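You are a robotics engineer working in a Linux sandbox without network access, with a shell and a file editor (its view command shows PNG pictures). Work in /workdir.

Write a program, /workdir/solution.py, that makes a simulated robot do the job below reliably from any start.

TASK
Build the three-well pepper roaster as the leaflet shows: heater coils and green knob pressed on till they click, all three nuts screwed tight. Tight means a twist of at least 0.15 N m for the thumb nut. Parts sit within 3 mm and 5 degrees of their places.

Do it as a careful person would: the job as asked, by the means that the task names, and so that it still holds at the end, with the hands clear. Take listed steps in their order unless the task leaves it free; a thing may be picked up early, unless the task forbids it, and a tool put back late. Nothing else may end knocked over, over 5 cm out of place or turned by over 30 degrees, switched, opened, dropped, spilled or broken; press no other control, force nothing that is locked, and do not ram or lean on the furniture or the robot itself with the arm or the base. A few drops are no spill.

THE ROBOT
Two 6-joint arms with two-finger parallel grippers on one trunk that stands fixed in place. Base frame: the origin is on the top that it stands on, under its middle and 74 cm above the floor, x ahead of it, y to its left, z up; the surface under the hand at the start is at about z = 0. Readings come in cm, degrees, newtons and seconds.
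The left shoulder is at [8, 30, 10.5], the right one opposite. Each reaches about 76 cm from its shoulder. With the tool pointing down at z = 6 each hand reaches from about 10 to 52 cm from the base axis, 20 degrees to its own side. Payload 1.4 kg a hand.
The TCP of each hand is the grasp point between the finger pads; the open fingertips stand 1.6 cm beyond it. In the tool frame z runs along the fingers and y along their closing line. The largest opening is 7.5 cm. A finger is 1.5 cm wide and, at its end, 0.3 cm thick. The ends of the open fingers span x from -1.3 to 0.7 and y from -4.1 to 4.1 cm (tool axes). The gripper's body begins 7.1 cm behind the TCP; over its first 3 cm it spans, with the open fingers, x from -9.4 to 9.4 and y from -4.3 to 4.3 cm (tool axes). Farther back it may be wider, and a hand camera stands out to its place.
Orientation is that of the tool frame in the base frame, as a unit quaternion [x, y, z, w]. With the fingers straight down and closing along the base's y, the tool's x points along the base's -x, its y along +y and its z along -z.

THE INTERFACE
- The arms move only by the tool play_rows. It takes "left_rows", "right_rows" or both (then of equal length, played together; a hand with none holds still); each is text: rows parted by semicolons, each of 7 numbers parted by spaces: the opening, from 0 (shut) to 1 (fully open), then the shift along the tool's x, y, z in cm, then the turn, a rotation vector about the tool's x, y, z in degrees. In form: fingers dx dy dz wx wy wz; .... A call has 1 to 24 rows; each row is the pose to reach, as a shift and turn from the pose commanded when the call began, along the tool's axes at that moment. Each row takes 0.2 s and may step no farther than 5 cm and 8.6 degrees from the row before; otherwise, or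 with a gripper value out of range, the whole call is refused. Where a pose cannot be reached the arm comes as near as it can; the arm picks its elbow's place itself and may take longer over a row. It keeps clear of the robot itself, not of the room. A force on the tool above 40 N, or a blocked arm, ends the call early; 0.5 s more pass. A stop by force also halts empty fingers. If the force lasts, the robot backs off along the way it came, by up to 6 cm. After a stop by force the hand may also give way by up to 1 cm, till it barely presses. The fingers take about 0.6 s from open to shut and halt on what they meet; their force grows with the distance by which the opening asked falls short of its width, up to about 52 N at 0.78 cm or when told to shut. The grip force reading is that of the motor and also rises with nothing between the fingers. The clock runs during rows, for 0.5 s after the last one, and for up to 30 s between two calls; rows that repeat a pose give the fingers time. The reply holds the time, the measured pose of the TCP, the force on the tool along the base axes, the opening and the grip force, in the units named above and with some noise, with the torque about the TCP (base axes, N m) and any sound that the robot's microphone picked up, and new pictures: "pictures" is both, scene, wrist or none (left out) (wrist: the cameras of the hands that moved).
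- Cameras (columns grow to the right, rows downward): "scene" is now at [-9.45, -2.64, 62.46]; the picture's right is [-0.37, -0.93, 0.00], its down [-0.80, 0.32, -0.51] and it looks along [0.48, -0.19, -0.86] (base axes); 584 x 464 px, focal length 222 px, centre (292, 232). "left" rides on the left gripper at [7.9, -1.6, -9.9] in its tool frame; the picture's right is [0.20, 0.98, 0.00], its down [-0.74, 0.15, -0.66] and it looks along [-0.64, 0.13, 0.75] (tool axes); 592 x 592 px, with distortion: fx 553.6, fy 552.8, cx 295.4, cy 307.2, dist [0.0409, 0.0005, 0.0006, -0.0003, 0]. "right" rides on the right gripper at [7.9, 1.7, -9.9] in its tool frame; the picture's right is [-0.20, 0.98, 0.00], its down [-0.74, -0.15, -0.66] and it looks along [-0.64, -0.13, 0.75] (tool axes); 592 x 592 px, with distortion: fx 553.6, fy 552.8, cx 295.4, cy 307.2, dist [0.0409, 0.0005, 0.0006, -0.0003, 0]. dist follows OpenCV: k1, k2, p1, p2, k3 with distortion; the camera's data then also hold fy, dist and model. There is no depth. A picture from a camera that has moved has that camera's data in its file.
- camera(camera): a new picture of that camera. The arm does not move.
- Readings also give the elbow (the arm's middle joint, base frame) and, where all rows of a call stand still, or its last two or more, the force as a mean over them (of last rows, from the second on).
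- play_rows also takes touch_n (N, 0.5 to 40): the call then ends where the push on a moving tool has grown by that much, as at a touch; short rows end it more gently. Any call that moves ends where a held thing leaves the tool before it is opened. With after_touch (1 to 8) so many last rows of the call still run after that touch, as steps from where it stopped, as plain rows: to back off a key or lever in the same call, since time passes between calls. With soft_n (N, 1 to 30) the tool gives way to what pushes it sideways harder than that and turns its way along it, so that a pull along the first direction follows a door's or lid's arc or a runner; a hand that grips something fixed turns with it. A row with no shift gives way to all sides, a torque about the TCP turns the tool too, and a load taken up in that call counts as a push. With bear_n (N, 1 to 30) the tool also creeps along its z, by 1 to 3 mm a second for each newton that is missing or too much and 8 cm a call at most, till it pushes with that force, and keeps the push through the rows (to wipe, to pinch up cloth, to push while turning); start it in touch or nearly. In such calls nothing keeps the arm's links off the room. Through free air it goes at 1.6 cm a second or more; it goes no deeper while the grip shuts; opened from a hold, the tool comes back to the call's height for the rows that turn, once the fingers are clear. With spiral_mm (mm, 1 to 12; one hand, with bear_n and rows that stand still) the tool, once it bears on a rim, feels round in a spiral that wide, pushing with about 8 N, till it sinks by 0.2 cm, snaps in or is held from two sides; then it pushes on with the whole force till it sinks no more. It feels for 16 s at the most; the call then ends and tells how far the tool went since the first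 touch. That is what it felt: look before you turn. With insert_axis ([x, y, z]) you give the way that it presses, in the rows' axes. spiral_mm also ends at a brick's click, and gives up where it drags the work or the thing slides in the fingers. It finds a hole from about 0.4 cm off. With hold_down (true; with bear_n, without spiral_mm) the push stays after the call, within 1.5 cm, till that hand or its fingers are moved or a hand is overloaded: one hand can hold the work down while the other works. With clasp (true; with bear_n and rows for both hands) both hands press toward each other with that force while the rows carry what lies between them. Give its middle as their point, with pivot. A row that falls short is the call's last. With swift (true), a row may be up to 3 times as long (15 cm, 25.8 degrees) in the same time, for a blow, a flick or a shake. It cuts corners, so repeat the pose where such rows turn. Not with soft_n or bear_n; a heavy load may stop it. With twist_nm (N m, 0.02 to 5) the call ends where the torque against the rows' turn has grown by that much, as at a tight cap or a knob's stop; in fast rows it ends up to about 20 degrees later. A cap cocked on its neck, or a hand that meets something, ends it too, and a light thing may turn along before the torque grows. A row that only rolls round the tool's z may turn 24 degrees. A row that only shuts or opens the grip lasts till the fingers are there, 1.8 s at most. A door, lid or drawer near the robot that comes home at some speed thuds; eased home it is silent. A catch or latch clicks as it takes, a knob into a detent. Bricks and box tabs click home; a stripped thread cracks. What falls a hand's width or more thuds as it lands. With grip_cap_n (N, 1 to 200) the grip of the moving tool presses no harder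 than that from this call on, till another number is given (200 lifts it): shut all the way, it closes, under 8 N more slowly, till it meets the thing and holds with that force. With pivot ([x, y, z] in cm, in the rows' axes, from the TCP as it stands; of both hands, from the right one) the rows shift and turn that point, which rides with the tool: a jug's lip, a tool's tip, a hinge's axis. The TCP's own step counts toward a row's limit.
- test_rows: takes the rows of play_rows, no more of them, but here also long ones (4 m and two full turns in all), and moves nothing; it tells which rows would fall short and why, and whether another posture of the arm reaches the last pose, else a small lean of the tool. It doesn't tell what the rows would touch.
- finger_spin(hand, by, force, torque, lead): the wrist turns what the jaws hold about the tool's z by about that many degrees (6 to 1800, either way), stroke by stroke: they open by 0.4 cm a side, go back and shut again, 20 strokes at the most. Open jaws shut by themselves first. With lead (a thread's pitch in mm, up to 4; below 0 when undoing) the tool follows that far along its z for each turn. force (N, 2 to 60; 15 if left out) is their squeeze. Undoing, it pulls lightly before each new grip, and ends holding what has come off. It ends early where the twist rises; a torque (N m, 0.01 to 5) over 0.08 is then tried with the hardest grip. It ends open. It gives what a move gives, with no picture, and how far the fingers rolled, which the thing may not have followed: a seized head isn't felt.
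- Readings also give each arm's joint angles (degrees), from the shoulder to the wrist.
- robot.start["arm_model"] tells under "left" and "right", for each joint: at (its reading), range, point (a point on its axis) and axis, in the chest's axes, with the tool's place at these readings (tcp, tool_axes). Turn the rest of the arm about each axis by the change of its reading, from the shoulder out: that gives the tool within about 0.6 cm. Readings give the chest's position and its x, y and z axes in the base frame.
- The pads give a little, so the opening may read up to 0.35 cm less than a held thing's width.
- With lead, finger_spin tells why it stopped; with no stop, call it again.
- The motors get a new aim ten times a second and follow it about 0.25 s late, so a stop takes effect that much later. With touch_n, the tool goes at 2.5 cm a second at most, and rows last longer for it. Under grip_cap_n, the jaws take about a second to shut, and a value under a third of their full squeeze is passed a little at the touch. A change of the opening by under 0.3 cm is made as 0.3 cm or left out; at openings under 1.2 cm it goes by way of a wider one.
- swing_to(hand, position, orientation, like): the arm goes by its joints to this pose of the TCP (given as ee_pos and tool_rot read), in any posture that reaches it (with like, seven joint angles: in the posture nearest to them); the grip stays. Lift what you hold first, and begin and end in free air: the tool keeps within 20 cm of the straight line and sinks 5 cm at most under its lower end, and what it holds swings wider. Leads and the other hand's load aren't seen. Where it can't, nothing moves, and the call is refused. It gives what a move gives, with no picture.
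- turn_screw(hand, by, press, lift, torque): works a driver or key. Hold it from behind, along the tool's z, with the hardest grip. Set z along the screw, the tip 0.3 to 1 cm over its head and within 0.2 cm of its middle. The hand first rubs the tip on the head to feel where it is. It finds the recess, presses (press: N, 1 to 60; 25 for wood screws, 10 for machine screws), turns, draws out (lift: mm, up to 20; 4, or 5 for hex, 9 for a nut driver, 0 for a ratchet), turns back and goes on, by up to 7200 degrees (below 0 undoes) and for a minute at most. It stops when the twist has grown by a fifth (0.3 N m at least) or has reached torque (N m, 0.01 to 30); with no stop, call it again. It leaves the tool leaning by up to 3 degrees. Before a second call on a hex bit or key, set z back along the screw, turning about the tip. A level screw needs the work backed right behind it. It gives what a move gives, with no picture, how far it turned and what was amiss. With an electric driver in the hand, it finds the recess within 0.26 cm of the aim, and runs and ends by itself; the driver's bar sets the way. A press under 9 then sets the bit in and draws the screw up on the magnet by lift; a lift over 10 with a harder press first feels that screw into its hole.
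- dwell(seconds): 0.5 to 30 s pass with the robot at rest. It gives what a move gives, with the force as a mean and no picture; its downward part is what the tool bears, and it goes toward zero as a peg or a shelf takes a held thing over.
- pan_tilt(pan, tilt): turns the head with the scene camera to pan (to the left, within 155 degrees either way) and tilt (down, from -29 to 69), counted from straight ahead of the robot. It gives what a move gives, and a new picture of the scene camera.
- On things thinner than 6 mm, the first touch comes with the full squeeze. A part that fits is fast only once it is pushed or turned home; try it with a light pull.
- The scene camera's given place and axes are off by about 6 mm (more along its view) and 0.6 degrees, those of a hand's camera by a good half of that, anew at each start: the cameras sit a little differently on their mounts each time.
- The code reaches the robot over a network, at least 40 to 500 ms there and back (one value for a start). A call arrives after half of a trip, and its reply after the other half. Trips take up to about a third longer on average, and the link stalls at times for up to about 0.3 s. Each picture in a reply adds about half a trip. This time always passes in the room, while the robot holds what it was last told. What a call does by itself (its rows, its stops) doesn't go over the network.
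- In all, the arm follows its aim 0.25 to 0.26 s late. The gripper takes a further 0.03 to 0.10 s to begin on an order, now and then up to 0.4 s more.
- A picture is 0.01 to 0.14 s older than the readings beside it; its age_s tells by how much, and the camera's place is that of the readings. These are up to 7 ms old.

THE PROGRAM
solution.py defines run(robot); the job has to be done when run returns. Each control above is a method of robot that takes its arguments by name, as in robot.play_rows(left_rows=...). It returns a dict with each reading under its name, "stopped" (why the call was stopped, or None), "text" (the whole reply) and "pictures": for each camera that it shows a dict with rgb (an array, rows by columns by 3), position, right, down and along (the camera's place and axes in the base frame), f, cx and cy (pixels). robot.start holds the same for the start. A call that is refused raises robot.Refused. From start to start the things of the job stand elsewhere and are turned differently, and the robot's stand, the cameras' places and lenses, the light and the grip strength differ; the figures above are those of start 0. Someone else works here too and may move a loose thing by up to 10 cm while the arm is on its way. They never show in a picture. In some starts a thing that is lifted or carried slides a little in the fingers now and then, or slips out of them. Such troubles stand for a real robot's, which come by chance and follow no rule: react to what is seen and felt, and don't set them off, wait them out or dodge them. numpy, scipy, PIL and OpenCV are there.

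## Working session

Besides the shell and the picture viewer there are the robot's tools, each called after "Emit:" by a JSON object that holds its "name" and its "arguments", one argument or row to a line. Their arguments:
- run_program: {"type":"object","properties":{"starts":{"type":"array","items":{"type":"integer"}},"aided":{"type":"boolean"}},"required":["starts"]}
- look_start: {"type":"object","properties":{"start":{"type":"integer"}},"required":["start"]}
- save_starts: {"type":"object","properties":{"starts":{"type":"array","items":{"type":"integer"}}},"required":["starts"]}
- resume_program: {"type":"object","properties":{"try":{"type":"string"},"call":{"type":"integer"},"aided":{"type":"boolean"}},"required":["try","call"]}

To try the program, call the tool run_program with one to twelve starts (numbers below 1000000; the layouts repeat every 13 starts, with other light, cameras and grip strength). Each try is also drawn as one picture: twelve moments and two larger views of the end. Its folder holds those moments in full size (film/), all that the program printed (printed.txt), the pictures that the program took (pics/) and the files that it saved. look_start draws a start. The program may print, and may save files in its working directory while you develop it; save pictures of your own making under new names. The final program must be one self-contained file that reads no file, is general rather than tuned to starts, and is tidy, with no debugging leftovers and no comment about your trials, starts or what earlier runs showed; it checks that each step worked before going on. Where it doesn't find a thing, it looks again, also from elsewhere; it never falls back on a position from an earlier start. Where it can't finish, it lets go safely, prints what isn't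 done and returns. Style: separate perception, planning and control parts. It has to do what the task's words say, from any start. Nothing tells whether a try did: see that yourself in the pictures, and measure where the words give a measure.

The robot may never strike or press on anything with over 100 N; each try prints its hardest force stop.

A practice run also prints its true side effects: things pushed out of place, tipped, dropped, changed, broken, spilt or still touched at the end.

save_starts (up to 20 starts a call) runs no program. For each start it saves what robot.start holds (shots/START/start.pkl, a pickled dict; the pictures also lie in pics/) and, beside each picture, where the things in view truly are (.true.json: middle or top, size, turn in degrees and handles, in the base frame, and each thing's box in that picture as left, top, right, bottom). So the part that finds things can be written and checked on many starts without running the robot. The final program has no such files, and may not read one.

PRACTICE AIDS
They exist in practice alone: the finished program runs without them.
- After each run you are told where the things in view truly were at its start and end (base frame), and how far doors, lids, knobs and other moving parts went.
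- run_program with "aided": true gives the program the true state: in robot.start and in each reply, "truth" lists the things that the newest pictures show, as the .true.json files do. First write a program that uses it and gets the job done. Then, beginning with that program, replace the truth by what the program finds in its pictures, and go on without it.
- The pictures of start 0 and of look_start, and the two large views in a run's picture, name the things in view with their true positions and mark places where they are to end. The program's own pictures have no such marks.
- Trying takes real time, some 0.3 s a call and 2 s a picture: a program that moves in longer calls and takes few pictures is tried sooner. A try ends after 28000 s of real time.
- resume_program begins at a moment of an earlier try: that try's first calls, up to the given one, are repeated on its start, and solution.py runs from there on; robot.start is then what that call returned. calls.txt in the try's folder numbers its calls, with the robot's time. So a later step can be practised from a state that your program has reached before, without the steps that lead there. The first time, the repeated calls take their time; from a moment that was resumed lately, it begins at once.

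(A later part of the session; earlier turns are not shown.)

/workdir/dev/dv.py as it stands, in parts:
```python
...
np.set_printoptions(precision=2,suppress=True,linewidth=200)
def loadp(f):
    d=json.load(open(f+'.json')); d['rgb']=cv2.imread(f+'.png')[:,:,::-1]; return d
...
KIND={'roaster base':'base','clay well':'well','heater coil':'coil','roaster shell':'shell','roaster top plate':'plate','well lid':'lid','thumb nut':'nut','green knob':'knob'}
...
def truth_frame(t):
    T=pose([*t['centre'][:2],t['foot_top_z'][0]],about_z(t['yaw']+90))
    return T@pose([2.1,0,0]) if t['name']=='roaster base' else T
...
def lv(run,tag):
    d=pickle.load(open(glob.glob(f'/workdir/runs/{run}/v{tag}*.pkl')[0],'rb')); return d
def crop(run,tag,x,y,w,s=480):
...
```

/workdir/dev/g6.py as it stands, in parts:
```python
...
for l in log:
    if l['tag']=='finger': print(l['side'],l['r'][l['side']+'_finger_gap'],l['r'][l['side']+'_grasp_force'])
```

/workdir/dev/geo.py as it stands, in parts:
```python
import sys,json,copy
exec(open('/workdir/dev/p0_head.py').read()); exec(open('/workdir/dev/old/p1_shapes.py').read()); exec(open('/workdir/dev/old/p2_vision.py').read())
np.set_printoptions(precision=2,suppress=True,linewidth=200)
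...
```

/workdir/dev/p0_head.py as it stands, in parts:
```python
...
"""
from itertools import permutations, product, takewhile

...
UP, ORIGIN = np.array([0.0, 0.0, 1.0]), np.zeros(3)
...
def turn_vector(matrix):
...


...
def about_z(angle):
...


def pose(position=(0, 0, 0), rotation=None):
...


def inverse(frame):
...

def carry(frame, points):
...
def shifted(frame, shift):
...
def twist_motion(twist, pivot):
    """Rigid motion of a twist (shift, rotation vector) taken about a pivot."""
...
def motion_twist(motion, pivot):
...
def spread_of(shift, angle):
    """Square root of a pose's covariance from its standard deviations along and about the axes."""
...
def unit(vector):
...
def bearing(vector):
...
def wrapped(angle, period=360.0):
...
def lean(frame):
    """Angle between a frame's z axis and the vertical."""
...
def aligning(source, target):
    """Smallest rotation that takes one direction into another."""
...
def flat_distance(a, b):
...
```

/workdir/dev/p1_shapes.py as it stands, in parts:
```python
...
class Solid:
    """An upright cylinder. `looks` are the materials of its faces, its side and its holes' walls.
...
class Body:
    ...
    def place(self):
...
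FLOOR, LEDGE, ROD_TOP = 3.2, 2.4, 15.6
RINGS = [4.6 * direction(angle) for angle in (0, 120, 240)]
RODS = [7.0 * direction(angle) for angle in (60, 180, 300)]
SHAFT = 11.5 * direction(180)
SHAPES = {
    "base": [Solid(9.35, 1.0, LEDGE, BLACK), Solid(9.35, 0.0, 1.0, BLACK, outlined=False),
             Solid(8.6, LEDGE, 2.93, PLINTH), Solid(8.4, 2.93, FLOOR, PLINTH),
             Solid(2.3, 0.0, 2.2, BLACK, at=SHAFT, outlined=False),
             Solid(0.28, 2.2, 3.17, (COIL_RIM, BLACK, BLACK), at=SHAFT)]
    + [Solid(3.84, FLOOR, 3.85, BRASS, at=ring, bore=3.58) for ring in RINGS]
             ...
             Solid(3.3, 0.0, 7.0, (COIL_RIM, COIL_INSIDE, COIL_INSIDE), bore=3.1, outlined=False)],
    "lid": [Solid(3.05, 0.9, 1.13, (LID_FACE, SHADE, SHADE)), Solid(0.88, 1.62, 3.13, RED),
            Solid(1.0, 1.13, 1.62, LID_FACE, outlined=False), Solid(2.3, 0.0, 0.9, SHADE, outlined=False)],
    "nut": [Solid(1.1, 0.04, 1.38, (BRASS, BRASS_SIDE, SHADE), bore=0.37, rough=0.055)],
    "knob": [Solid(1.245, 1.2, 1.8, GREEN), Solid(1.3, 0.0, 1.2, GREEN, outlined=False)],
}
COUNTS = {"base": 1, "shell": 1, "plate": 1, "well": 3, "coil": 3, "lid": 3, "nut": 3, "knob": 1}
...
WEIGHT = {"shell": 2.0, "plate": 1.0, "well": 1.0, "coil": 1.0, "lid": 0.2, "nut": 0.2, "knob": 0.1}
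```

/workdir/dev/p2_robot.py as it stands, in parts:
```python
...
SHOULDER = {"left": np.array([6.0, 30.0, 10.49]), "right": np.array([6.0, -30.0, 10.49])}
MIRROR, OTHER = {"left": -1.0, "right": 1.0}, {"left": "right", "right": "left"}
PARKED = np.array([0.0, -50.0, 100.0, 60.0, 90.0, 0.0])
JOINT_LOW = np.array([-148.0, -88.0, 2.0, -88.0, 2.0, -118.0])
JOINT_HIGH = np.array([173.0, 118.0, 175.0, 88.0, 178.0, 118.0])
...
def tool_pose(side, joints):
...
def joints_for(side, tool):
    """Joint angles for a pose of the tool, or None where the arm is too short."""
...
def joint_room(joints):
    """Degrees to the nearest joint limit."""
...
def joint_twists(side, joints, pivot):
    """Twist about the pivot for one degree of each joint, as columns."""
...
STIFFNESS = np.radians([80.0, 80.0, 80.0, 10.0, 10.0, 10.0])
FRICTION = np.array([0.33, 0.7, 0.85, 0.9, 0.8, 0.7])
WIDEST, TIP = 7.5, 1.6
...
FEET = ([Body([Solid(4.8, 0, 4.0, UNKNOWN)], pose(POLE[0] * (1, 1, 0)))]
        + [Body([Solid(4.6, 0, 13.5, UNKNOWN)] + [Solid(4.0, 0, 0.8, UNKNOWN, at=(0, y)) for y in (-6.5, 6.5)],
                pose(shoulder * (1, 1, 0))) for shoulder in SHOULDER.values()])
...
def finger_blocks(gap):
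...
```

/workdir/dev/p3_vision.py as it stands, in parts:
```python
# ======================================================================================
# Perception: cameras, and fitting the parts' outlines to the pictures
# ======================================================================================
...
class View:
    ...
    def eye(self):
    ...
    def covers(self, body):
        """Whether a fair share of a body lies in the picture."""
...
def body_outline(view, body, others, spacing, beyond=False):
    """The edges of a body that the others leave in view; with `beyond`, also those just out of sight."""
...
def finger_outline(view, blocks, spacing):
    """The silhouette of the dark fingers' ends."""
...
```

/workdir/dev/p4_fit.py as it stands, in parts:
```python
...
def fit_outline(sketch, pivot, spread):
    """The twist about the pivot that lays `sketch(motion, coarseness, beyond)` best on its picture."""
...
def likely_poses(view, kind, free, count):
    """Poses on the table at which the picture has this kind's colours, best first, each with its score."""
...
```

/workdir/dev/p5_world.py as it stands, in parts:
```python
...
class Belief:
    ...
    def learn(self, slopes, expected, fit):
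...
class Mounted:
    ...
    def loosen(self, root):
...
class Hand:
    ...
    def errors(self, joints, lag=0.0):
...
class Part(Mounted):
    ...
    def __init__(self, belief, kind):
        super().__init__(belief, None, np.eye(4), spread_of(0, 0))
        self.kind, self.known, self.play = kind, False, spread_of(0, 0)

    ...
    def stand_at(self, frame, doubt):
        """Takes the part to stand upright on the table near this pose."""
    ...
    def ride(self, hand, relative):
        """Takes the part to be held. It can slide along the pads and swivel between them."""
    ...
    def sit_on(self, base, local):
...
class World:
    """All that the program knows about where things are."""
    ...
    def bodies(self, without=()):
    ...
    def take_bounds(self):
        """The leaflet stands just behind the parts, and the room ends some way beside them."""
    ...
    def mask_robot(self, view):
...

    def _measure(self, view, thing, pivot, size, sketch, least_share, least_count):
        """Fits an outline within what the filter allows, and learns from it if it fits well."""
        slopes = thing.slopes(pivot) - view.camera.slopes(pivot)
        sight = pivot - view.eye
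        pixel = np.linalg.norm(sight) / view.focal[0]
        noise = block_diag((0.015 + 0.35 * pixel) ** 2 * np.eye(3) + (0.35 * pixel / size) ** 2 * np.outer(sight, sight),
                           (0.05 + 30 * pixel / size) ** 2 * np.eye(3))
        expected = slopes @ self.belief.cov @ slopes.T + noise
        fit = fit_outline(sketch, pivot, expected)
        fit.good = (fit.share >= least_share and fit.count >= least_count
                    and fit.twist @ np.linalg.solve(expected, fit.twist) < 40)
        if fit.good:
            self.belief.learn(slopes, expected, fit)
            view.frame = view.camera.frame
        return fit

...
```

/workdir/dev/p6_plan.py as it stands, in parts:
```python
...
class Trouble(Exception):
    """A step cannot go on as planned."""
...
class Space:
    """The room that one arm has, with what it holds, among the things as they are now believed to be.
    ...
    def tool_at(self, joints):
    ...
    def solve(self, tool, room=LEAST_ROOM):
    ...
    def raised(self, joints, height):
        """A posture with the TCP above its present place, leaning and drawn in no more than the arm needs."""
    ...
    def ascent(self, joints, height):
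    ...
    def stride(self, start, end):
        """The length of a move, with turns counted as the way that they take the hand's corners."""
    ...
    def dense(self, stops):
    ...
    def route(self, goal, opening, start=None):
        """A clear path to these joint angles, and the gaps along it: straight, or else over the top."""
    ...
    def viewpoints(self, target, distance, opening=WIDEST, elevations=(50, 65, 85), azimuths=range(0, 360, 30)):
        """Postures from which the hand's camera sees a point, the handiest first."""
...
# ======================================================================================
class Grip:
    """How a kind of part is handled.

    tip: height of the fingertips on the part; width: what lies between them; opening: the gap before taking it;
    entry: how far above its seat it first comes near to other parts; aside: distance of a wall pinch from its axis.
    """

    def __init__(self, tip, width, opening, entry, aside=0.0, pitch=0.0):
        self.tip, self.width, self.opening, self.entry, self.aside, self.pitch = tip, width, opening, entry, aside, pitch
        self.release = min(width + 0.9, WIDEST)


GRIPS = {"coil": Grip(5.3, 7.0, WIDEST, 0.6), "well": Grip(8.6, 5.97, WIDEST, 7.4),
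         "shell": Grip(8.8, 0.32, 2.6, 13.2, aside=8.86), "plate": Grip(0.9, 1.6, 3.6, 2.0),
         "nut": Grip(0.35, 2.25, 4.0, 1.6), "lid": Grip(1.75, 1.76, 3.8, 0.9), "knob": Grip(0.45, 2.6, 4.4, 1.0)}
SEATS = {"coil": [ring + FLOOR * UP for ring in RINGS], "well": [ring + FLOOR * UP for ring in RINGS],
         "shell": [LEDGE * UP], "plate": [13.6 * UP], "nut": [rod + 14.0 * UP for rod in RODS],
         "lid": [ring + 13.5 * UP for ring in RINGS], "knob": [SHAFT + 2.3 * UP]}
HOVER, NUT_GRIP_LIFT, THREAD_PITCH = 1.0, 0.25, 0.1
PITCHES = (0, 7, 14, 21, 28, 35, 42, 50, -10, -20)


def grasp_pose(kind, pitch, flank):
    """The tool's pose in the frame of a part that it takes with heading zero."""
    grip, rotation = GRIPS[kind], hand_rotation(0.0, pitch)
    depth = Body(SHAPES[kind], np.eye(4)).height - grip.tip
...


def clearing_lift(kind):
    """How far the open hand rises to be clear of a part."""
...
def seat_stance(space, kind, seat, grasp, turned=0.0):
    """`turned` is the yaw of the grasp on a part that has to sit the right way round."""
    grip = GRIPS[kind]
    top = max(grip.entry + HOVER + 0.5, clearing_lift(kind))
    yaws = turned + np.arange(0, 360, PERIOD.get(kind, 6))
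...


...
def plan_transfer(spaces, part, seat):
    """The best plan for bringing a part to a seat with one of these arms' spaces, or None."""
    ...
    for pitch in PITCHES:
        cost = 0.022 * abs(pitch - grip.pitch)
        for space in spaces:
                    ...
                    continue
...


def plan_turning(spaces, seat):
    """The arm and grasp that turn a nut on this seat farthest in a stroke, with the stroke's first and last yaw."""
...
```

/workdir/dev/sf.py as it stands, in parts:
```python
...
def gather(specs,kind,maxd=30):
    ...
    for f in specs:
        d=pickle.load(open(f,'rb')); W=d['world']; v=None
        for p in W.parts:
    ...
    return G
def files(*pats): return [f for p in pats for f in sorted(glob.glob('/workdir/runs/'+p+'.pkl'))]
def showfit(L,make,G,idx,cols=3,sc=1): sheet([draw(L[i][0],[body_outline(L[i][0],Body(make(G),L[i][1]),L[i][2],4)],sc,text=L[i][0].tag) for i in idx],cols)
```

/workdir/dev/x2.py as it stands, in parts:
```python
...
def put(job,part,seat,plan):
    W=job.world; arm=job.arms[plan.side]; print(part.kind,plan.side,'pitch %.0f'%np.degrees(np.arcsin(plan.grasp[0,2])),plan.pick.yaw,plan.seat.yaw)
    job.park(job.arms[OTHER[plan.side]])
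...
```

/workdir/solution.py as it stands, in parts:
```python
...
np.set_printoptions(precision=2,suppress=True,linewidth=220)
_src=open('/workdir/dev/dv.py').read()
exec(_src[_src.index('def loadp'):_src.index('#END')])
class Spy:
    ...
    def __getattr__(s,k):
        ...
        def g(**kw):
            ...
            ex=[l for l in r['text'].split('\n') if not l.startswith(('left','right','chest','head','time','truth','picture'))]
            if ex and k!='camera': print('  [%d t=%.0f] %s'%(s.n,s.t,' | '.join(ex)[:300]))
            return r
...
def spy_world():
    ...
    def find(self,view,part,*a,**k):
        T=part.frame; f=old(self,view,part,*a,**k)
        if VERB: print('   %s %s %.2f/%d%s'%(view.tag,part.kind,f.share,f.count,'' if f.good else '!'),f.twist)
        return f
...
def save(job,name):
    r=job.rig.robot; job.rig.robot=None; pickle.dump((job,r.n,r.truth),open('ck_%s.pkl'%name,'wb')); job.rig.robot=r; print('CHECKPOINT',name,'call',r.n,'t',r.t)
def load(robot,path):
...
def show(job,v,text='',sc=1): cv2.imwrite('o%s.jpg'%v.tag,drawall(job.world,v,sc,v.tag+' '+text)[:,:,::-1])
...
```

View /tmp/m1.png

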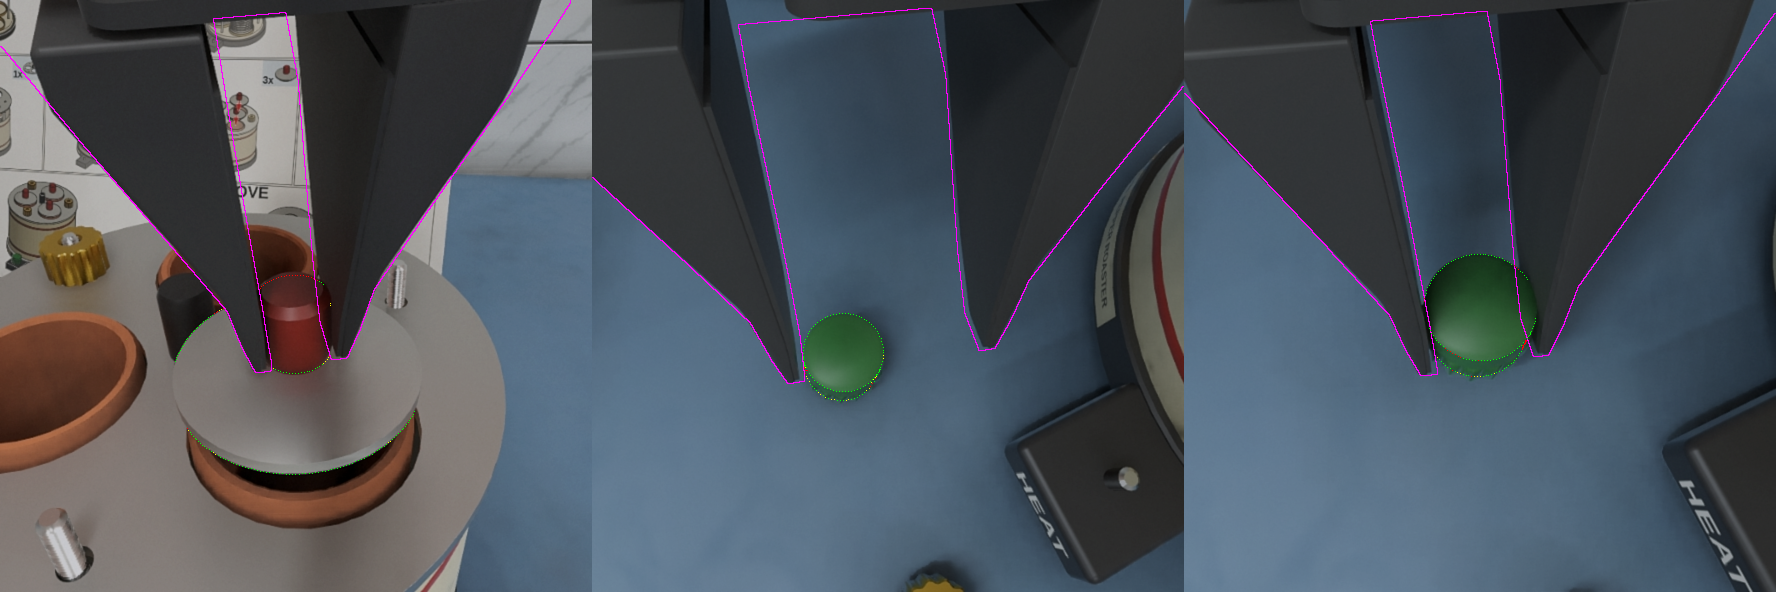

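```bash
cd /workdir/dev; python - <<'E'
s=open('p1_shapes.py').read()
a=s.index('    "lid": ['); b=s.index('    "nut": [')
s=s[:a]+'''    "lid": [Solid(3.05, 0.85, 1.1, LID_FACE), Solid(0.875, 1.62, 3.08, RED, rough=0.03),
            Solid(1.0, 1.1, 1.62, LID_FACE, outlined=False), Solid(2.3, 0.0, 0.85, SHADE, outlined=False)],
'''+s[b:]
a=s.index('    "knob": ['); b=s.index('}\nCOUNTS')
s=s[:a]+'''    "knob": [Solid(1.25, 1.3, 1.68, (GREEN, GREEN_SIDE, SHADE)), Solid(1.28, 0.06, 1.3, GREEN_SIDE, rough=0.06)],
'''+s[b:]
open('p1_shapes.py','w').write(s)

s=open('p5_world.py').read()
a=s.index("    def _measure")
s=s[:a]+'''    def _measure(self, view, thing, pivot, size, sketch):
        """Fits an outline within what the filter allows."""
        slopes = thing.slopes(pivot) - view.camera.slopes(pivot)
        sight = pivot - view.eye
        pixel = np.linalg.norm(sight) / view.focal[0]
        noise = block_diag((0.015 + 0.35 * pixel) ** 2 * np.eye(3) + (0.35 * pixel / size) ** 2 * np.outer(sight, sight),
                           (0.05 + 30 * pixel / size) ** 2 * np.eye(3))
        expected = slopes @ self.belief.cov @ slopes.T + noise
        fit = fit_outline(sketch, pivot, expected)
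        fit.slopes, fit.expected = slopes, expected
        return fit

    def _accept(self, view, fit, least_share, least_count):
        """Learns from a fit if it is good."""
        fit.good = (fit.share >= least_share and fit.count >= least_count
                    and fit.twist @ np.linalg.solve(fit.expected, fit.twist) < 40)
        if fit.good:
            self.belief.learn(fit.slopes, fit.expected, fit)
            view.frame = view.camera.frame
        return fit.good

    def observe_fingers(self, view):
        """Learns how a hand's camera sits from where it shows its own fingers."""
        hand = view.camera.carrier
        frame, blocks = hand.frame, finger_blocks(hand.gap)

        def sketch(motion, coarseness, _):
            return finger_outline(view, [carry(motion @ frame, block) for block in blocks], 5 * coarseness)
        return self._accept(view, self._measure(view, hand, frame[:3, 3], 4.0, sketch), 0.6, 40)

    def find(self, view, part, doubts=(0, 3, 9), least_share=0.45):
        """Looks for a part where it is believed to be, allowing for a shift only if that explains the picture better."""
        body, others, before = part.body, self.bodies(without=[part]), self.belief.cov.copy()
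        middle = carry(body.frame, UP * body.height / 2)
        spacing = np.clip(0.2 * body.radius * view.focal[0] / np.linalg.norm(middle - view.eye), 1.5, 5.0)

        def sketch(motion, coarseness, beyond):
            return body_outline(view, Body(body.solids, motion @ body.frame), others, spacing * coarseness, beyond)
        best = None
        for doubt in doubts:
            part.loosen(doubt * part.play)
            fit = self._measure(view, part, middle, max(body.radius, body.height / 2), sketch)
            if best is None or (fit.count > 1.15 * best.count + 3 and fit.share > best.share + 0.08):
                best, loosened = fit, self.belief.cov
            self.belief.cov = before.copy()
            if best.share > 0.62:
                break
        self.belief.cov = loosened
        if not self._accept(view, best, least_share, 10):
            self.belief.cov = before
        return best

    def edges_in_view(self, view, part):
        """About how many pixels of its outline a part should show."""
        if not (part.known and view.covers(part.body)):
            return 0
        spacing = np.clip(0.5 * part.body.radius * view.focal[0] / np.linalg.norm(part.place - view.eye), 2.0, 9.0)
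        return spacing * len(body_outline(view, part.body, self.bodies(without=[part]), spacing))

    def find_all(self, view, parts):
        """Observes those of the parts that show in a view, beginning with the one that shows most."""
        edges = {part: self.edges_in_view(view, part) for part in parts}
        for part in sorted(parts, key=edges.get, reverse=True):
            if edges[part] >= 60:
                self.find(view, part, (0, 3) if edges[part] >= 400 else (0,))

    def free_for(self, part, places):
        """Whether the part could stand at each of these places, given the others."""
        free = np.all([np.linalg.norm(places - foot.place, axis=-1) > 5 for foot in FEET], axis=0)
        for other in self.parts:
            if other.known and other is not part and other.carrier is None:
                reach = SHAPES[part.kind][0].radius + SHAPES[other.kind][0].radius - 0.8
                free &= np.linalg.norm(places - other.place, axis=-1) > reach
        return free

    def missing(self, kind):
        return [part for part in self.parts if part.kind == kind and not part.known]

    def search(self, view, kind):
        """Looks anywhere in the picture for the parts of this kind that are not known."""
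        missing = self.missing(kind)
        if not missing:
            return
        for frame, _ in likely_poses(view, kind, lambda places: self.free_for(missing[0], places), len(missing) + 3):
            if missing and self.free_for(missing[0], frame[:3, 3]):
                missing[0].stand_at(frame, 1.0)
                if self.find(view, missing[0], (0,), 0.55).good:
                    missing.pop(0)
                else:
                    missing[0].known = False


'''
open('p5_world.py','w').write(s)

s=open('p6_plan.py').read()
a=s.index("class Grip:"); b=s.index("def grasp_pose")
s=s[:a]+'''class Grip:
    """How a kind of part is handled.

    tip: height of the fingertips on the part; width: what lies between them; aside: a wall pinch's way from the axis;
    opening, release: the gap before taking it and after; gates: heights over its seat at which it enters a guide;
    rest: the height to which it sinks without being pressed or turned.
    """

    def __init__(self, tip, width, opening, release, gates, rest=0.0, aside=0.0):
        self.tip, self.width, self.opening, self.release = tip, width, opening, release
        self.gates, self.rest, self.aside = gates, rest, aside


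GRIPS = {"coil": Grip(5.3, 7.0, WIDEST, WIDEST, (0.65,), rest=0.12), "well": Grip(8.6, 6.0, WIDEST, 7.2, (7.4,)),
         "shell": Grip(8.8, 0.35, 2.6, 1.4, (13.2, 8.2, 1.45), aside=8.86), "plate": Grip(0.9, 1.6, 3.6, 3.0, (2.0,)),
         "nut": Grip(0.35, 2.25, 4.0, 3.6, (1.6,), rest=0.7), "lid": Grip(1.75, 1.75, 3.8, 3.2, (0.7,)),
         "knob": Grip(0.45, 2.6, 4.4, 3.5, (0.95,), rest=0.3)}
SEATS = {"coil": [ring + FLOOR * UP for ring in RINGS], "well": [ring + FLOOR * UP for ring in RINGS],
         "shell": [LEDGE * UP], "plate": [13.6 * UP], "nut": [rod + 14.0 * UP for rod in RODS],
         "lid": [ring + 13.7 * UP for ring in RINGS], "knob": [SHAFT + 2.3 * UP]}
HOVER, NUT_GRIP_LIFT, THREAD_PITCH = 1.0, 0.25, 0.1
PITCHES = (0, 7, 14, 21, 28, 35, 42, 50, -10, -20)


'''+s[b:]
s=s.replace("grip.entry + HOVER + 0.5","grip.gates[0] + HOVER + 0.5").replace("abs(pitch - grip.pitch)","abs(pitch)")
s=s.rstrip()+'''


def loose_parts(world, kind):
    return [part for part in world.parts if part.kind == kind and part.known and not part.seated]


def next_transfer(world, kind):
    """Pairs the loose parts of a kind with the free seats. Gives the hardest pair, with its plan."""
    taken = [part.local[:3, 3] for part in world.parts if part.kind == kind and part.seated]
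    free = [seat for seat in SEATS[kind] if all(flat_distance(seat, place) > 2 for place in taken)]
    loose = [part for part in loose_parts(world, kind) if part.carrier is world.base] or loose_parts(world, kind)
    plans = [[plan_transfer([Space(world, side, None, [part], alone=True) for side in SHOULDER], part,
                            world.base.frame @ pose(seat))
              if part.carrier is None or flat_distance(seat, part.local[:3, 3]) < 4 else None
              for seat in free] for part in loose]
    merits = np.array([[-9.0 if plan is None else plan.merit for plan in row] for row in plans])
    rows = np.arange(len(loose))
    pairing = min(permutations(range(len(free)), len(loose)), key=lambda order: np.exp(-2 * merits[rows, order]).sum())
    row = np.argmin(merits[rows, pairing])
    if plans[row][pairing[row]] is None:
        raise Trouble(f"no arm can bring the {kind} to its place")
    return loose[row], free[pairing[row]], plans[row][pairing[row]]


'''
open('p6_plan.py','w').write(s)
s=open('p5_world.py').read()
s=s.replace("self.kind, self.known, self.play = kind, False, spread_of(0, 0)","self.kind, self.known, self.seated, self.play = kind, False, False, spread_of(0, 0)")
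open('p5_world.py','w').write(s)
E
cat > p7_control.py <<'E'
# ======================================================================================
# Control: moving the soft arms exactly, and pushing with a known force
# ======================================================================================
MOST_ROWS = 24
SHAKE, CALMING = FRICTION * (1, 1, -1, 1, 1, 1), np.linspace(1.5, 0.6, 8)
SLUGGISH = np.array([0.0, 0.0, 0.0, 0.4, 0.4, 0.4])
DROOP_NOISE, DROOP_DOUBT = 0.1, 0.5
FULL_GRIP = 200
ASIDE = {"left": -30.0, "right": -55.0}


class Arm:
    """Drives one arm in joint space.

    `aim` is the commanded posture; `droop` is how far the arm rests from it once shaken free of friction.
    """

    def __init__(self, rig, side):
        self.rig, self.side, self.hand = rig, side, rig.world.hands[side]
        self.aim, self.opening, self.load = None, WIDEST, None
        self.droop, self.doubt = np.zeros(6), DROOP_DOUBT
        self.force, self.twist, self.sounds = np.zeros(3), 0.0, []

    def read(self, reply):
        rotation = Rotation.from_quat(reply[self.side + "_tool_rot"]).as_matrix()
        joints = joints_for(self.side, pose(reply[self.side + "_ee_pos"], rotation))
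        if joints is None:
            joints = np.delete(reply[self.side + "_joint angles"], 2)
        if self.aim is None:
            self.aim = joints
        else:
            self.doubt = min(np.hypot(self.doubt, 0.015 * np.abs(joints - self.hand.joints).max() + 0.02), DROOP_DOUBT)
        self.hand.read(joints, joints - self.aim, reply[self.side + "_finger_gap"])
        self.force, self.twist = np.array(reply[self.side + "_contact_force"]), reply[self.side + "_moment"][2]

    def take(self, load):
        self.load, self.doubt = load, DROOP_DOUBT

    def space(self, ignore=()):
        return Space(self.rig.world, self.side, self.load, ignore)

    def aim_for(self, joints, force=0.0, point=ORIGIN):
        """The command that brings the true joints here while the tool bears down at a point with a force."""
        pushes = [(-force * UP, point)]
        if self.load is not None:
            tool = self.hand.footing @ tool_pose(self.side, joints)
            pushes.append((WEIGHT[self.load.kind] * UP, (tool @ self.load.relative)[:3, 3]))
        torques = sum(np.degrees(joint_twists(self.side, joints, at)[:3]).T @ push for push, at in pushes) / 100
        return joints - self.hand.errors(joints) + torques / STIFFNESS - self.droop

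    def play(self, aims, openings=None, may_stop=False, **options):
        """Plays these commanded postures, one a row, led up to in steps that a row may take. Gives the last reply."""
        lead_in = np.linspace(self.aim, aims[0], 2 + int(np.abs(aims[0] - self.aim).max() / 2.5))[1:-1]
        aims = np.clip(np.vstack([lead_in, aims]), JOINT_LOW + 0.3, JOINT_HIGH - 0.3)
        self.opening = self.opening if openings is None else openings
        for first in range(0, len(aims), MOST_ROWS):
            start, rows = inverse(tool_pose(self.side, self.aim)), []
            for aim in aims[first:first + MOST_ROWS]:
                step = start @ tool_pose(self.side, aim)
                values = [np.clip(self.opening / WIDEST, 0, 1), *step[:3, 3], *turn_vector(step[:3, :3])]
                rows.append(" ".join(f"{value:.4f}" for value in values))
            reply = self.rig.robot.play_rows(**{self.side + "_rows": ";".join(rows)}, **options)
            self.aim = None if reply["stopped"] else aim
            self.sounds += [reply["heard"]] if reply.get("heard") else []
            self.rig.read(reply)
            if reply["stopped"] and may_stop:
                break
            if reply["stopped"]:
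                raise Trouble(f"the {self.side} arm was {reply['stopped']}")
        return reply

    def grip(self, opening, force=FULL_GRIP):
        self.play([self.aim] * 2, opening, grip_cap_n=force)

    def view(self):
        """A picture from the hand's camera, with the arm at rest."""
        return self.rig.view(self.side, self.play([self.aim], pictures="wrist"))

    def travel(self, goal, opening=None):
        """Goes to a posture by a clear way."""
        space = self.space()
        self.follow(space, *space.route(goal, max(opening or 0.0, self.hand.gap)), opening)

    def follow(self, space, path, gaps, opening=None):
        """Goes along a path, the slower the closer it comes to things."""
        lengths = np.array([space.stride(start, end) for start, end in zip(path, path[1:])]) + 1e-3
        speeds = np.clip(0.5 + 0.85 * ndimage.minimum_filter1d(gaps, 3), 0.6, 3.8)
        way = np.r_[0, np.cumsum(lengths)]
        speeds = np.minimum(speeds, np.sqrt(1.0 + 1.6 * np.minimum(way, way[-1] - way)))
        times = np.r_[0, np.cumsum(2 * lengths / (speeds[1:] + speeds[:-1]))]
        moments = np.linspace(0, times[-1], 2 + int(times[-1]))[1:]
        self._lead(np.array([np.interp(moments, times, column) for column in np.transpose(path)]).T, opening, 0.0)

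    def park(self, swing=None):
        goal = np.r_[ASIDE[self.side] if swing is None else swing, PARKED[1:]]
        if np.abs(self.hand.true_joints - goal).max() > 8:
            self.travel(goal)

    def go_above(self, tool, lifts, opening=None):
        """Travels to the first of these heights above a pose that the arm can reach."""
        space = self.space()
        postures = [space.solve(shifted(tool, lift * UP), 0.5) for lift in lifts]
        postures = [joints for joints in postures if joints is not None]
        if not postures:
            raise Trouble(f"the {self.side} arm is too short")
        self.travel(postures[0], opening)

    def _postures(self, tools):
        path = [joints_for(self.side, inverse(self.hand.footing) @ tool) for tool in tools]
        if any(joints is None or joint_room(joints - self.hand.errors(joints)) < -1 for joints in path):
            raise Trouble(f"the {self.side} arm is too short")
        return path

    def _line(self, tool, speed):
        """True joint angles along the straight way to a pose, `speed` cm apart."""
        start = self.hand.frame
        twist = motion_twist(tool @ inverse(start), start[:3, 3])
        count = 1 + int(max(np.linalg.norm(twist[:3]), 0.2 * np.linalg.norm(twist[3:])) / speed)
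        return self._postures([twist_motion(share * twist, start[:3, 3]) @ start
                               for share in np.linspace(0, 1, count + 1)[1:]])

    def _lead(self, path, opening, haste, force=0.0, point=ORIGIN, **options):
        """Plays a path with each joint led by its friction, and the sluggish wrist by its speed."""
        steps, ways = np.diff([self.hand.true_joints, *path], axis=0), [np.zeros(6)]
        for step in steps:
            ways.append(np.clip(ways[-1] + step / 0.5, -1, 1))
        leads = 0.85 * FRICTION * ways[1:] + haste * SLUGGISH * np.vstack([steps[1:], np.zeros(6)])
        self.play([self.aim_for(joints, force, point) + lead for joints, lead in zip(path, leads)], opening, **options)

    def sweep(self, tools, opening, force, point, **options):
        """Goes through these poses, one a row, and bears down at a point."""
        self._lead(self._postures(tools), opening, 1.0, force, point, **options)

    def rise(self, height):
        self._lead(self._line(shifted(self.hand.frame, height * UP), 0.6), None, 0.0)

    def ease(self, tool, speed, calming=CALMING):
        """Goes straight to a pose under a fine shake that frees the joints of friction, and then dies away."""
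        line = self._line(tool, speed)
        aims = [self.aim_for(joints) for joints in line]
        sizes = np.r_[np.full((len(aims) + 1) // 2, 1.1), calming]
        shake = np.repeat(sizes * (-1) ** np.arange(len(sizes))[::-1], 2)
        middles = np.vstack([aims, np.tile(aims[-1], (len(shake) - len(aims), 1))])
        self.play(np.vstack([middles + shake[:, None] * SHAKE, aims[-1]]))
        return line[-1]

    def miss(self, tool):
        """How far the fingertips, or the foot of the load, are from where this pose has them."""
        spot = TIP * UP if self.load is None else self.load.relative[:3, 3]
        return np.linalg.norm((carry(self.hand.frame, spot) - carry(tool, spot)) * (1, 1, 0.5))

    def settle(self, tool, within, tries=4):
        """Brings the tool to a nearby pose in free air, and learns the droop from how it misses."""
        for _ in range(tries):
            goal = self.ease(tool, 0.6)
            gain = self.doubt ** 2 / (self.doubt ** 2 + DROOP_NOISE ** 2)
            self.droop = np.clip(self.droop + max(gain, 0.4) * (self.hand.true_joints - goal), -3, 3)
            self.doubt *= np.sqrt(1 - gain)
            if self.miss(tool) < within:
                break

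    def push(self, tool, point, forces, shake=0.0):
        """Bears down at a point with these forces, one a row. Tells whether the force limit ended that."""
        joints = self._postures([tool])[0]
        aims = np.array([self.aim_for(joints, force, point) for force in forces])
        aims[:-1] += shake * np.outer((-1) ** (np.arange(len(aims) - 1) // 2), SHAKE)
        return bool(self.play(aims, may_stop=True)["stopped"])


class Rig:
    """The robot with its two arms, and the world that its readings and pictures keep up to date."""

    def __init__(self, robot):
        self.robot, self.world = robot, World()
        self.arms = {side: Arm(self, side) for side in SHOULDER}
        self.read(robot.start)

    def read(self, reply):
        for arm in self.arms.values():
            arm.read(reply)

    def view(self, name, reply=None):
        """The picture of a camera in a reply, or a new one, with the robot masked out."""
        reply = self.robot.camera(camera=name) if reply is None else reply
        view = self.world.view(name, reply["pictures"][name])
        if name in self.world.uncalibrated and self.arms[name].load is None and self.world.observe_fingers(view):
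            self.world.uncalibrated.remove(name)
        self.world.mask_robot(view)
        return view

    def use(self, side):
        """Gives an arm, with the other one out of its way."""
        self.arms[OTHER[side]].park()
        return self.arms[side]


E
cat > p8_job.py <<'E'
# ======================================================================================
# The job: looking for the parts
# ======================================================================================
class Scout:
    """Moves the cameras about till the parts are known."""

    def __init__(self, rig):
        self.rig, self.world = rig, rig.world

    def rise_from_start(self):
        """Straight up and back, before anything is known about the table."""
        for arm in self.rig.arms.values():
            self.rig.view(arm.side, self.rig.robot.start)
            space = arm.space()
            up = space.ascent(space.raised(space.here, space.tool_at(space.here)[2, 3] + 1.5), 30.0)
            path = space.dense([space.here] + up + [PARKED])
            arm.follow(space, path, np.linspace(0.5, 12, len(path)))

    def take_in(self, view):
        """Refines all the known parts that a view shows, and searches it for the others."""
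        self.world.find_all(view, self.world.parts)
        for kind in COUNTS:
            self.world.search(view, kind)
        self.world.take_bounds()

    def look_at(self, arm, target, distance, elevations=(50, 65, 85)):
        """The view of a point from the hand's camera, or None if the arm cannot get there."""
        for joints in islice(arm.space().viewpoints(target, distance, elevations=elevations), 3):
            try:
                arm.travel(joints, WIDEST)
            except Trouble:
                continue
            return arm.view()
        return None

    def survey(self):
        self.rise_from_start()
        for arm in self.rig.arms.values():
            arm.park()
        self.take_in(self.rig.view("scene"))

    def measure_base(self):
        for side in SHOULDER:
            view = self.look_at(self.rig.use(side), self.world.base.place + 6 * UP, 34.0)
            if view is not None:
                self.take_in(view)


# ======================================================================================
# The job: taking a part and fitting it
# ======================================================================================
NUDGES = [(0, 0, 0), (0, 0, 0), (0.16, 0, 0), (-0.16, 0, 0), (0, 0.16, 0), (0, -0.16, 0)]
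PRESSES = (8, 15, 22, 28, 33, 37, 52)
RUNNING_GRIP, TIGHT, STIFFENING = 20, 0.25, 0.09


class Fitter:
    def __init__(self, rig):
        self.rig, self.world, self.base = rig, rig.world, rig.world.base

    def look(self, arm, part):
        """Finds a part with the hand's camera. At the base, all that is built tells where the hand is."""
        view = arm.view()
        if part.carrier is not None:
            self.world.find_all(view, [other for other in self.world.parts
                                       if self.base in (other, other.carrier) and other is not part])
        return self.world.find(view, part, least_share=0.35 if part.carrier else 0.45).good

    def height(self, part, goal):
        """How far a part is above a pose on the base."""
        return part.place[2] - (self.base.frame @ goal)[2, 3]

    def tool_for(self, part, goal, lift=0.0):
        """Where the tool has to be for the held part to be this far above a pose on the base."""
        return shifted(self.base.frame @ goal, lift * UP) @ inverse(part.relative)

    @staticmethod
    def check_hold(arm, kind):
        if abs(arm.hand.gap + 0.1 - GRIPS[kind].width) > min(0.45, 0.5 * GRIPS[kind].width):
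            raise Trouble(f"the fingers do not hold the {kind}")

    def pick(self, arm, part, plan):
        grip, lift = GRIPS[part.kind], clearing_lift(part.kind)
        hold = pose(rotation=about_z(plan.pick.yaw)) @ plan.grasp
        within = np.clip(0.3 * (grip.opening - grip.width), 0.1, 0.2)
        arm.go_above(part.frame @ hold, (lift + 3, lift + 1.5, lift), grip.opening)
        for count in range(4):
            if not self.look(arm, part):
                part.known = False
                raise Trouble(f"the {part.kind} is not where it was")
            if count and arm.miss(shifted(part.frame @ hold, (lift - 0.4) * UP)) < 1.3 * within:
                break
            arm.settle(shifted(part.frame @ hold, (lift - 0.4) * UP), within)
        arm.ease(part.frame @ hold, 0.4)
        if arm.miss(part.frame @ hold) > 0.35:
            raise Trouble(f"the fingers do not get round the {part.kind}")
        relative = inverse(arm.hand.frame) @ part.frame
        arm.grip(0.0)
        self.check_hold(arm, part.kind)
        squared = pose(rotation=aligning(relative[:3, 2], unit(relative[:3, 2] * (1, 0, 1)))) @ relative
        squared[1, 3] = inverse(hold)[1, 3]
        part.ride(arm.hand, squared)
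        arm.take(part)
        arm.rise(2.5)
        self.check_hold(arm, part.kind)
        self.world.find(arm.view(), part, least_share=0.35)

    def bring(self, arm, seat):
        """Carries the held part over its seat. Gives the pose on the base that it is to take."""
        part, top = arm.load, GRIPS[arm.load.kind].gates[0] + HOVER
        stance = seat_stance(Space(self.world, arm.side, None, [part]), part.kind, self.base.frame @ pose(seat),
                             inverse(part.relative))
        if stance is None:
            raise Trouble(f"the {arm.side} arm cannot set the {part.kind} down")
        goal = pose(seat, about_z(stance.yaw))
        arm.go_above(self.tool_for(part, goal), top + np.array([5.0 if part.kind == "knob" else 2.5, 1.5, 0.5, 0.0]))
        self.check_hold(arm, part.kind)
        part.loosen(part.play)
        self.look(arm, part)
        arm.settle(self.tool_for(part, goal, top), 0.15, tries=2)
        self.look(arm, part)
        return goal

    def align(self, arm, goal, lift):
        """Holds the part exactly over a pose, as checked in a picture."""
        for _ in range(3):
            arm.settle(self.tool_for(arm.load, goal, lift), 0.06)
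            self.look(arm, arm.load)
            if arm.miss(self.tool_for(arm.load, goal, lift)) < 0.09:
                break

    def sink(self, arm, goal, gate, bottom):
        """Lowers the part through a gate in short stages. Tells whether it followed."""
        first = max(gate - 0.8, bottom)
        for level in np.linspace(first, bottom, 1 + int(np.ceil((first - bottom) / 2.5))):
            arm.ease(self.tool_for(arm.load, goal, level), 0.15 if level == first else 0.45, CALMING[3::2])
            if self.height(arm.load, goal) > level + 0.35:
                return False
        return True

    def lower(self, arm, goal):
        """Threads the held part through its gates. Where it hangs, it is lifted and tried again a little aside."""
        grip = GRIPS[arm.load.kind]
        for gate, bottom in zip(grip.gates, [gate + 0.5 for gate in grip.gates[1:]] + [grip.rest - 0.1]):
            for nudge in NUDGES:
                self.align(arm, shifted(goal, nudge), gate + 0.35)
                if self.sink(arm, shifted(goal, nudge), gate, bottom):
                    break
                arm.rise(max(gate + 0.6 - self.height(arm.load, goal), 0.3))
                arm.load.loosen(arm.load.play)
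                self.base.loosen(0.3 * self.base.play)
                self.look(arm, arm.load)
            else:
                raise Trouble(f"the {arm.load.kind} does not go in")

    def press(self, arm, goal):
        """Pushes the held part home, harder and harder till it clicks."""
        part, before = arm.load, 0.0
        tool = shifted(arm.hand.frame, -max(self.height(part, goal), 0.0) * UP)
        for force in PRESSES:
            if "snap" in str(arm.sounds):
                break
            stopped = arm.push(tool, part.place, np.r_[np.linspace(before, force, 4)[1:], force], 0.5)
            before = 0.0 if stopped else force
        arm.push(tool, part.place, np.linspace(before, 0, 5))
        if "snap" not in str(arm.sounds):
            raise Trouble(f"the {part.kind} did not click")

    def let_go(self, arm, part, goal):
        part.sit_on(self.base, goal)
        arm.take(None)
        arm.grip(GRIPS[part.kind].release)
        arm.rise(clearing_lift(part.kind))
        self.base.loosen(0.2 * self.base.play)

    def fit(self, arm, seat):
        """Puts the held part in its place and checks that it sits there."""
        part = arm.load
        goal = self.bring(arm, seat)
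        arm.sounds = []
        self.lower(arm, goal)
        if part.kind in ("coil", "knob"):
            self.press(arm, goal)
        elif part.kind == "nut":
            goal = shifted(goal, (GRIPS["nut"].rest - 0.05) * UP)
        self.let_go(arm, part, goal)
        part.loosen(spread_of((0, 0, 0.1), 0))
        seen, off = self.look(arm, part), inverse(goal) @ part.relative
        part.seated = part.kind in ("coil", "knob") or (seen and off[2, 3] < 0.3 and lean(off) < 4)
        if not part.seated:
            raise Trouble(f"the {part.kind} does not sit right")

    def screw(self, nut):
        """Turns a nut that sits on its rod, stroke by stroke, till it is tight."""
        opening, goal = GRIPS["nut"].opening, pose(min(SEATS["nut"], key=lambda seat: flat_distance(seat, nut.local[:3, 3])))
        side, grasp, first, last = plan_turning([Space(self.world, side, None, [nut], alone=True) for side in SHOULDER],
                                                self.base.frame @ goal)
        arm, yaw, free_twists = self.rig.use(side), (first + last) / 2, []

        def tool(angle):
            return self.base.frame @ goal @ pose(max(self.height(nut, goal), NUT_GRIP_LIFT) * UP, about_z(angle)) @ grasp

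        def stroke(start, end, gap, **options):
            count = 1 + int(abs(end - start) / 7.5)
            shares = np.r_[0.0, 0.4, np.arange(1, count), count - 0.4, count] / count
            arm.sweep([tool(start + share * (end - start)) for share in shares], gap, 0.0 if gap else 1.5, nut.place, **options)
            return end

        arm.go_above(tool(yaw), (3.5, 2.5, 1.8), opening)
        self.look(arm, nut)
        arm.settle(tool(yaw), 0.12, tries=3)
        for count in range(int(3600 / (first - last))):
            stroke(yaw, first, opening)
            if count % 3 == 0:
                self.look(arm, nut)
            arm.grip(0.0)
            self.check_hold(arm, "nut")
            yaw = stroke(first, first - 20, 0.0)
            free_twists.append(arm.twist)
            twists = [arm.twist - np.median(free_twists)]
            while max(twists[-3:]) > STIFFENING and max(twists) < TIGHT and yaw - 7 > last:
                yaw = stroke(yaw, yaw - 7, 0.0)
                twists.append(arm.twist - np.median(free_twists))
            if max(twists) >= TIGHT and self.height(nut, goal) < 0.2:
                print('   tight',count,np.median(free_twists),np.array(twists),self.height(nut,goal))
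                return self.let_go(arm, nut, goal)
            yaw = stroke(yaw, last, 0.0, grip_cap_n=RUNNING_GRIP)
            nut.local = shifted(nut.local, -np.clip(self.height(nut, goal), 0.0, (first - last) / 360 * THREAD_PITCH) * UP)
            nut.loosen(spread_of((0, 0, 0.03), 0))
            arm.grip(opening)
        raise Trouble("the nut did not get tight")


# ======================================================================================
# The job: the leaflet's steps
# ======================================================================================
STEPS = ("coil", "well", "shell", "plate", "nut", "lid", "knob")


class Job:
    def __init__(self, robot):
        self.rig = Rig(robot)
        self.world, self.arms = self.rig.world, self.rig.arms
        self.scout, self.fitter = Scout(self.rig), Fitter(self.rig)

    def add_one(self, kind):
        part, seat, plan = next_transfer(self.world, kind)
        arm = self.rig.use(plan.side)
        self.fitter.pick(arm, part, plan)
        self.fitter.fit(arm, seat)
        if kind == "nut":
            self.fitter.screw(part)


E
sed -i 's/from itertools import permutations/from itertools import islice, permutations/' p0_head.py
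cat > dbg.py <<'E'
import pickle,time,json,os,sys,traceback,types
np.set_printoptions(precision=2,suppress=True,linewidth=220)
_src=open('/workdir/dev/dv.py').read()
exec(_src[_src.index('def loadp'):_src.index('#END')])
LOG=open('log.txt','w')
def log(*a): print(*a,file=LOG,flush=True)
def say(*a): print(*a); log(*a)
class Spy:
    def __init__(s,robot,n=0): s.r=robot; s.n=n; s.start=robot.start; s.Refused=robot.Refused; s.last=robot.start; s.truth=robot.start.get('truth'); s.t=robot.start['time_s']
    def __getattr__(s,k):
        if k.startswith('__'): raise AttributeError(k)
        f=getattr(s.r,k)
        def g(**kw):
            r=f(**kw); s.n+=1; s.last=r; s.t=r.get('time_s',s.t)
            if r.get('pictures') and r.get('truth'): s.truth=r['truth']
            ex=[l for l in r['text'].split('\n') if not l.startswith(('left','right','chest','head','time','truth','picture','stops so far'))]
            if ex and k!='camera': (log if ex==['heard: snap'] else say)('  [%d t=%.0f] %s'%(s.n,s.t,' | '.join(ex)[:300]))
            return r
        return g
JOB=[None]
def wrap(cls,name,after=None,before=None):
    old=getattr(cls,name)
    def f(self,*a,**k):
        b=before(self,*a,**k) if before else None
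        r=old(self,*a,**k)
        if after: after(self,r,b,*a,**k)
        return r
    setattr(cls,name,f)
def N(): return JOB[0].rig.robot.n
def _view(self,v,b,name,reply=None):
    r=self.robot; v.tag='%03d_%s'%(r.n,name)
    p={k:x for k,x in (reply or r.last)['pictures'][name].items()}; p['rgb']=cv2.imencode('.png',np.asarray(p['rgb']))[1]
    cov=self.world.belief.cov; pickle.dump(dict(name=name,world=self.world,truth=r.truth,picture=p),open('v%s.pkl'%v.tag,'wb'))
wrap(Rig,'view',_view)
wrap(World,'find',lambda s,f,b,v,p,*a,**k: log('     %s %s %.2f/%d%s'%(getattr(v,'tag',''),p.kind,f.share,f.count,'' if f.good else '!'),f.twist))
wrap(Arm,'ease',lambda s,g,b,tool,*a,**k: log('    [%d] ease %s'%(N(),s.side),'miss %.2f'%s.miss(tool),s.hand.true_joints-g,'droop',s.droop,'F',s.force))
wrap(Arm,'push',lambda s,g,b,tool,pt,fs,*a,**k: log('    [%d] push %.0f'%(N(),fs[-1]),s.force,(s.hand.frame-tool)[:3,3],s.sounds))
PLAYS=[]
wrap(Arm,'play',lambda s,r,b,aims,*a,**k: PLAYS.append((N(),s.side,s.load and s.load.kind,np.array(aims[-3:]),s.hand.joints,s.force,s.twist,s.hand.gap,r[s.side+'_grasp_force'])))
def _sink(s,ok,b,arm,goal,gate,bottom): (log if ok else say)('   [%d] sink %s gate %.1f'%(N(),arm.load.kind,gate),ok,'from',b[0][:3],'to',rel(JOB[0],arm.load,goal),b[1])
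wrap(Fitter,'sink',_sink,lambda s,arm,goal,gate,bottom:(rel(JOB[0],arm.load,goal),true_rel(JOB[0],arm.load)))
wrap(Fitter,'pick',lambda s,r,b,arm,part,plan: log('  [%d] picked gap %.2f'%(N(),arm.hand.gap),motion_twist(part.relative@pose(rotation=about_z(plan.pick.yaw))@plan.grasp,ORIGIN)),
   lambda s,arm,part,plan: log('[%d t=%.0f] pick'%(N(),s.rig.robot.t),part.kind,part.place[:2],plan.side,'pitch %.0f'%np.degrees(np.arcsin(plan.grasp[0,2])),plan.pick.yaw,plan.seat.yaw,'merit %.1f %.1f'%(plan.pick.merit,plan.seat.merit)))
wrap(Fitter,'fit',lambda s,r,p,arm,seat: log('  [%d] fitted'%N(),p.relative[:3,3]-seat,'lean %.1f'%lean(p.relative),true_rel(JOB[0],p)),lambda s,arm,seat: arm.load)
def rel(job,part,goal):
    D=inverse(job.world.base.frame@goal)@part.frame
    return np.r_[goal[:3,:3]@D[:3,3],goal[:3,:3]@turn_vector(D[:3,:3])]
def things(job):
    t=job.rig.robot.truth
    return [x for x in (t['things'] if isinstance(t,dict) else t or []) if x['name'] in KIND]
def true_rel(job,part):
    ts=things(job); c=[t for t in ts if KIND[t['name']]==part.kind]
    if not c: return ''
    t=min(c,key=lambda t:flat_distance(t['centre'],part.place)); return 'TRUE %s %s tilt %s'%(t['centre'][:2],t['foot_top_z'],t['tilt'])
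def save(job,name):
    r=job.rig.robot; job.rig.robot=None; pickle.dump((job,r.n,r.truth),open('ck_%s.pkl'%name,'wb')); job.rig.robot=r; log('CHECKPOINT',name,'call',r.n,'t',r.t); pickle.dump(PLAYS,open('plays.pkl','wb'))
def load(robot,path):
    import glob
    job,n,tr_=pickle.load(open(glob.glob('/workdir/runs/'+path)[0],'rb')); job.rig.robot=Spy(robot,n); job.rig.robot.truth=tr_; JOB[0]=job; return job
def fresh(robot):
    JOB[0]=Job(Spy(robot)); return JOB[0]
def fill(job):
    W=job.world; ts=things(job)
    for p in W.parts:
        if p.known and p.carrier is None and ts and not any(KIND[t['name']]==p.kind and flat_distance(p.place,truth_frame(t)[:3,3])<3 for t in ts): say('  not in truth',p.kind,p.place[:2])
    for t in ts:
        F=truth_frame(t); k=KIND[t['name']]; ps=[p for p in W.parts if p.kind==k]
        if k=='base' and W.base.known and abs(wrapped(bearing(W.base.frame[:3,0])-bearing(F[:3,0])))>20: W.base.known=False
        if not any(p.known and flat_distance(p.place,F[:3,3])<3 for p in ps):
            fr=[p for p in ps if not p.known]
            (log if fr else say)('  filled' if fr else '  WRONG',k,F[:2,3])
            if fr: fr[0].stand_at(F,0.5)
    W.take_bounds()
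_m=types.ModuleType('solmod'); sys.modules['solmod']=_m
for _k,_v in list(globals().items()):
    if isinstance(_v,type) and _k in ('Belief','Mounted','Hand','Part','World','Arm','Rig','Job','Grip','Body','Solid','Plan','Stance','Scout','Fitter'): _v.__module__='solmod'; setattr(_m,_k,_v)
E
python - <<'E'
s=open('/workdir/dev/dv.py').read()
s=s.replace("""    d=pickle.load(open(glob.glob(f'/workdir/runs/{run}/v{tag}*.pkl')[0],'rb')); return d""","""    return lf(glob.glob(f'/workdir/runs/{run}/v{tag}_*.pkl')[0])
def lf(f):
    d=pickle.load(open(f,'rb'))
    if np.asarray(d['picture']['rgb']).ndim<3: d['picture']['rgb']=cv2.imdecode(d['picture']['rgb'],1)
    return d""")
open('/workdir/dev/dv.py','w').write(s)
s=open('/workdir/dev/sf.py').read().replace("pickle.load(open(f,'rb'))","lf(f)"); open('/workdir/dev/sf.py','w').write(s)
E
cat > x3.py <<'E'
def run(robot):
    job=fresh(robot); W=job.world
    job.scout.survey(); fill(job)
    for a in job.arms.values(): a.park(20)
    job.scout.take_in(job.rig.view('scene')); fill(job)
    for a in job.arms.values(): a.park()
    job.scout.measure_base(); fill(job); save(job,'survey')
    try:
      for kind in STEPS:
        for k in range(COUNTS[kind]):
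            job.add_one(kind); save(job,kind+str(k))
    except Trouble as e:
        say('TROUBLE',N(),kind,e); job.rig.view('scene'); save(job,'trouble')
    say('end',time.process_time())
E
./mk.sh x3.py
```

```text
(no output)
```

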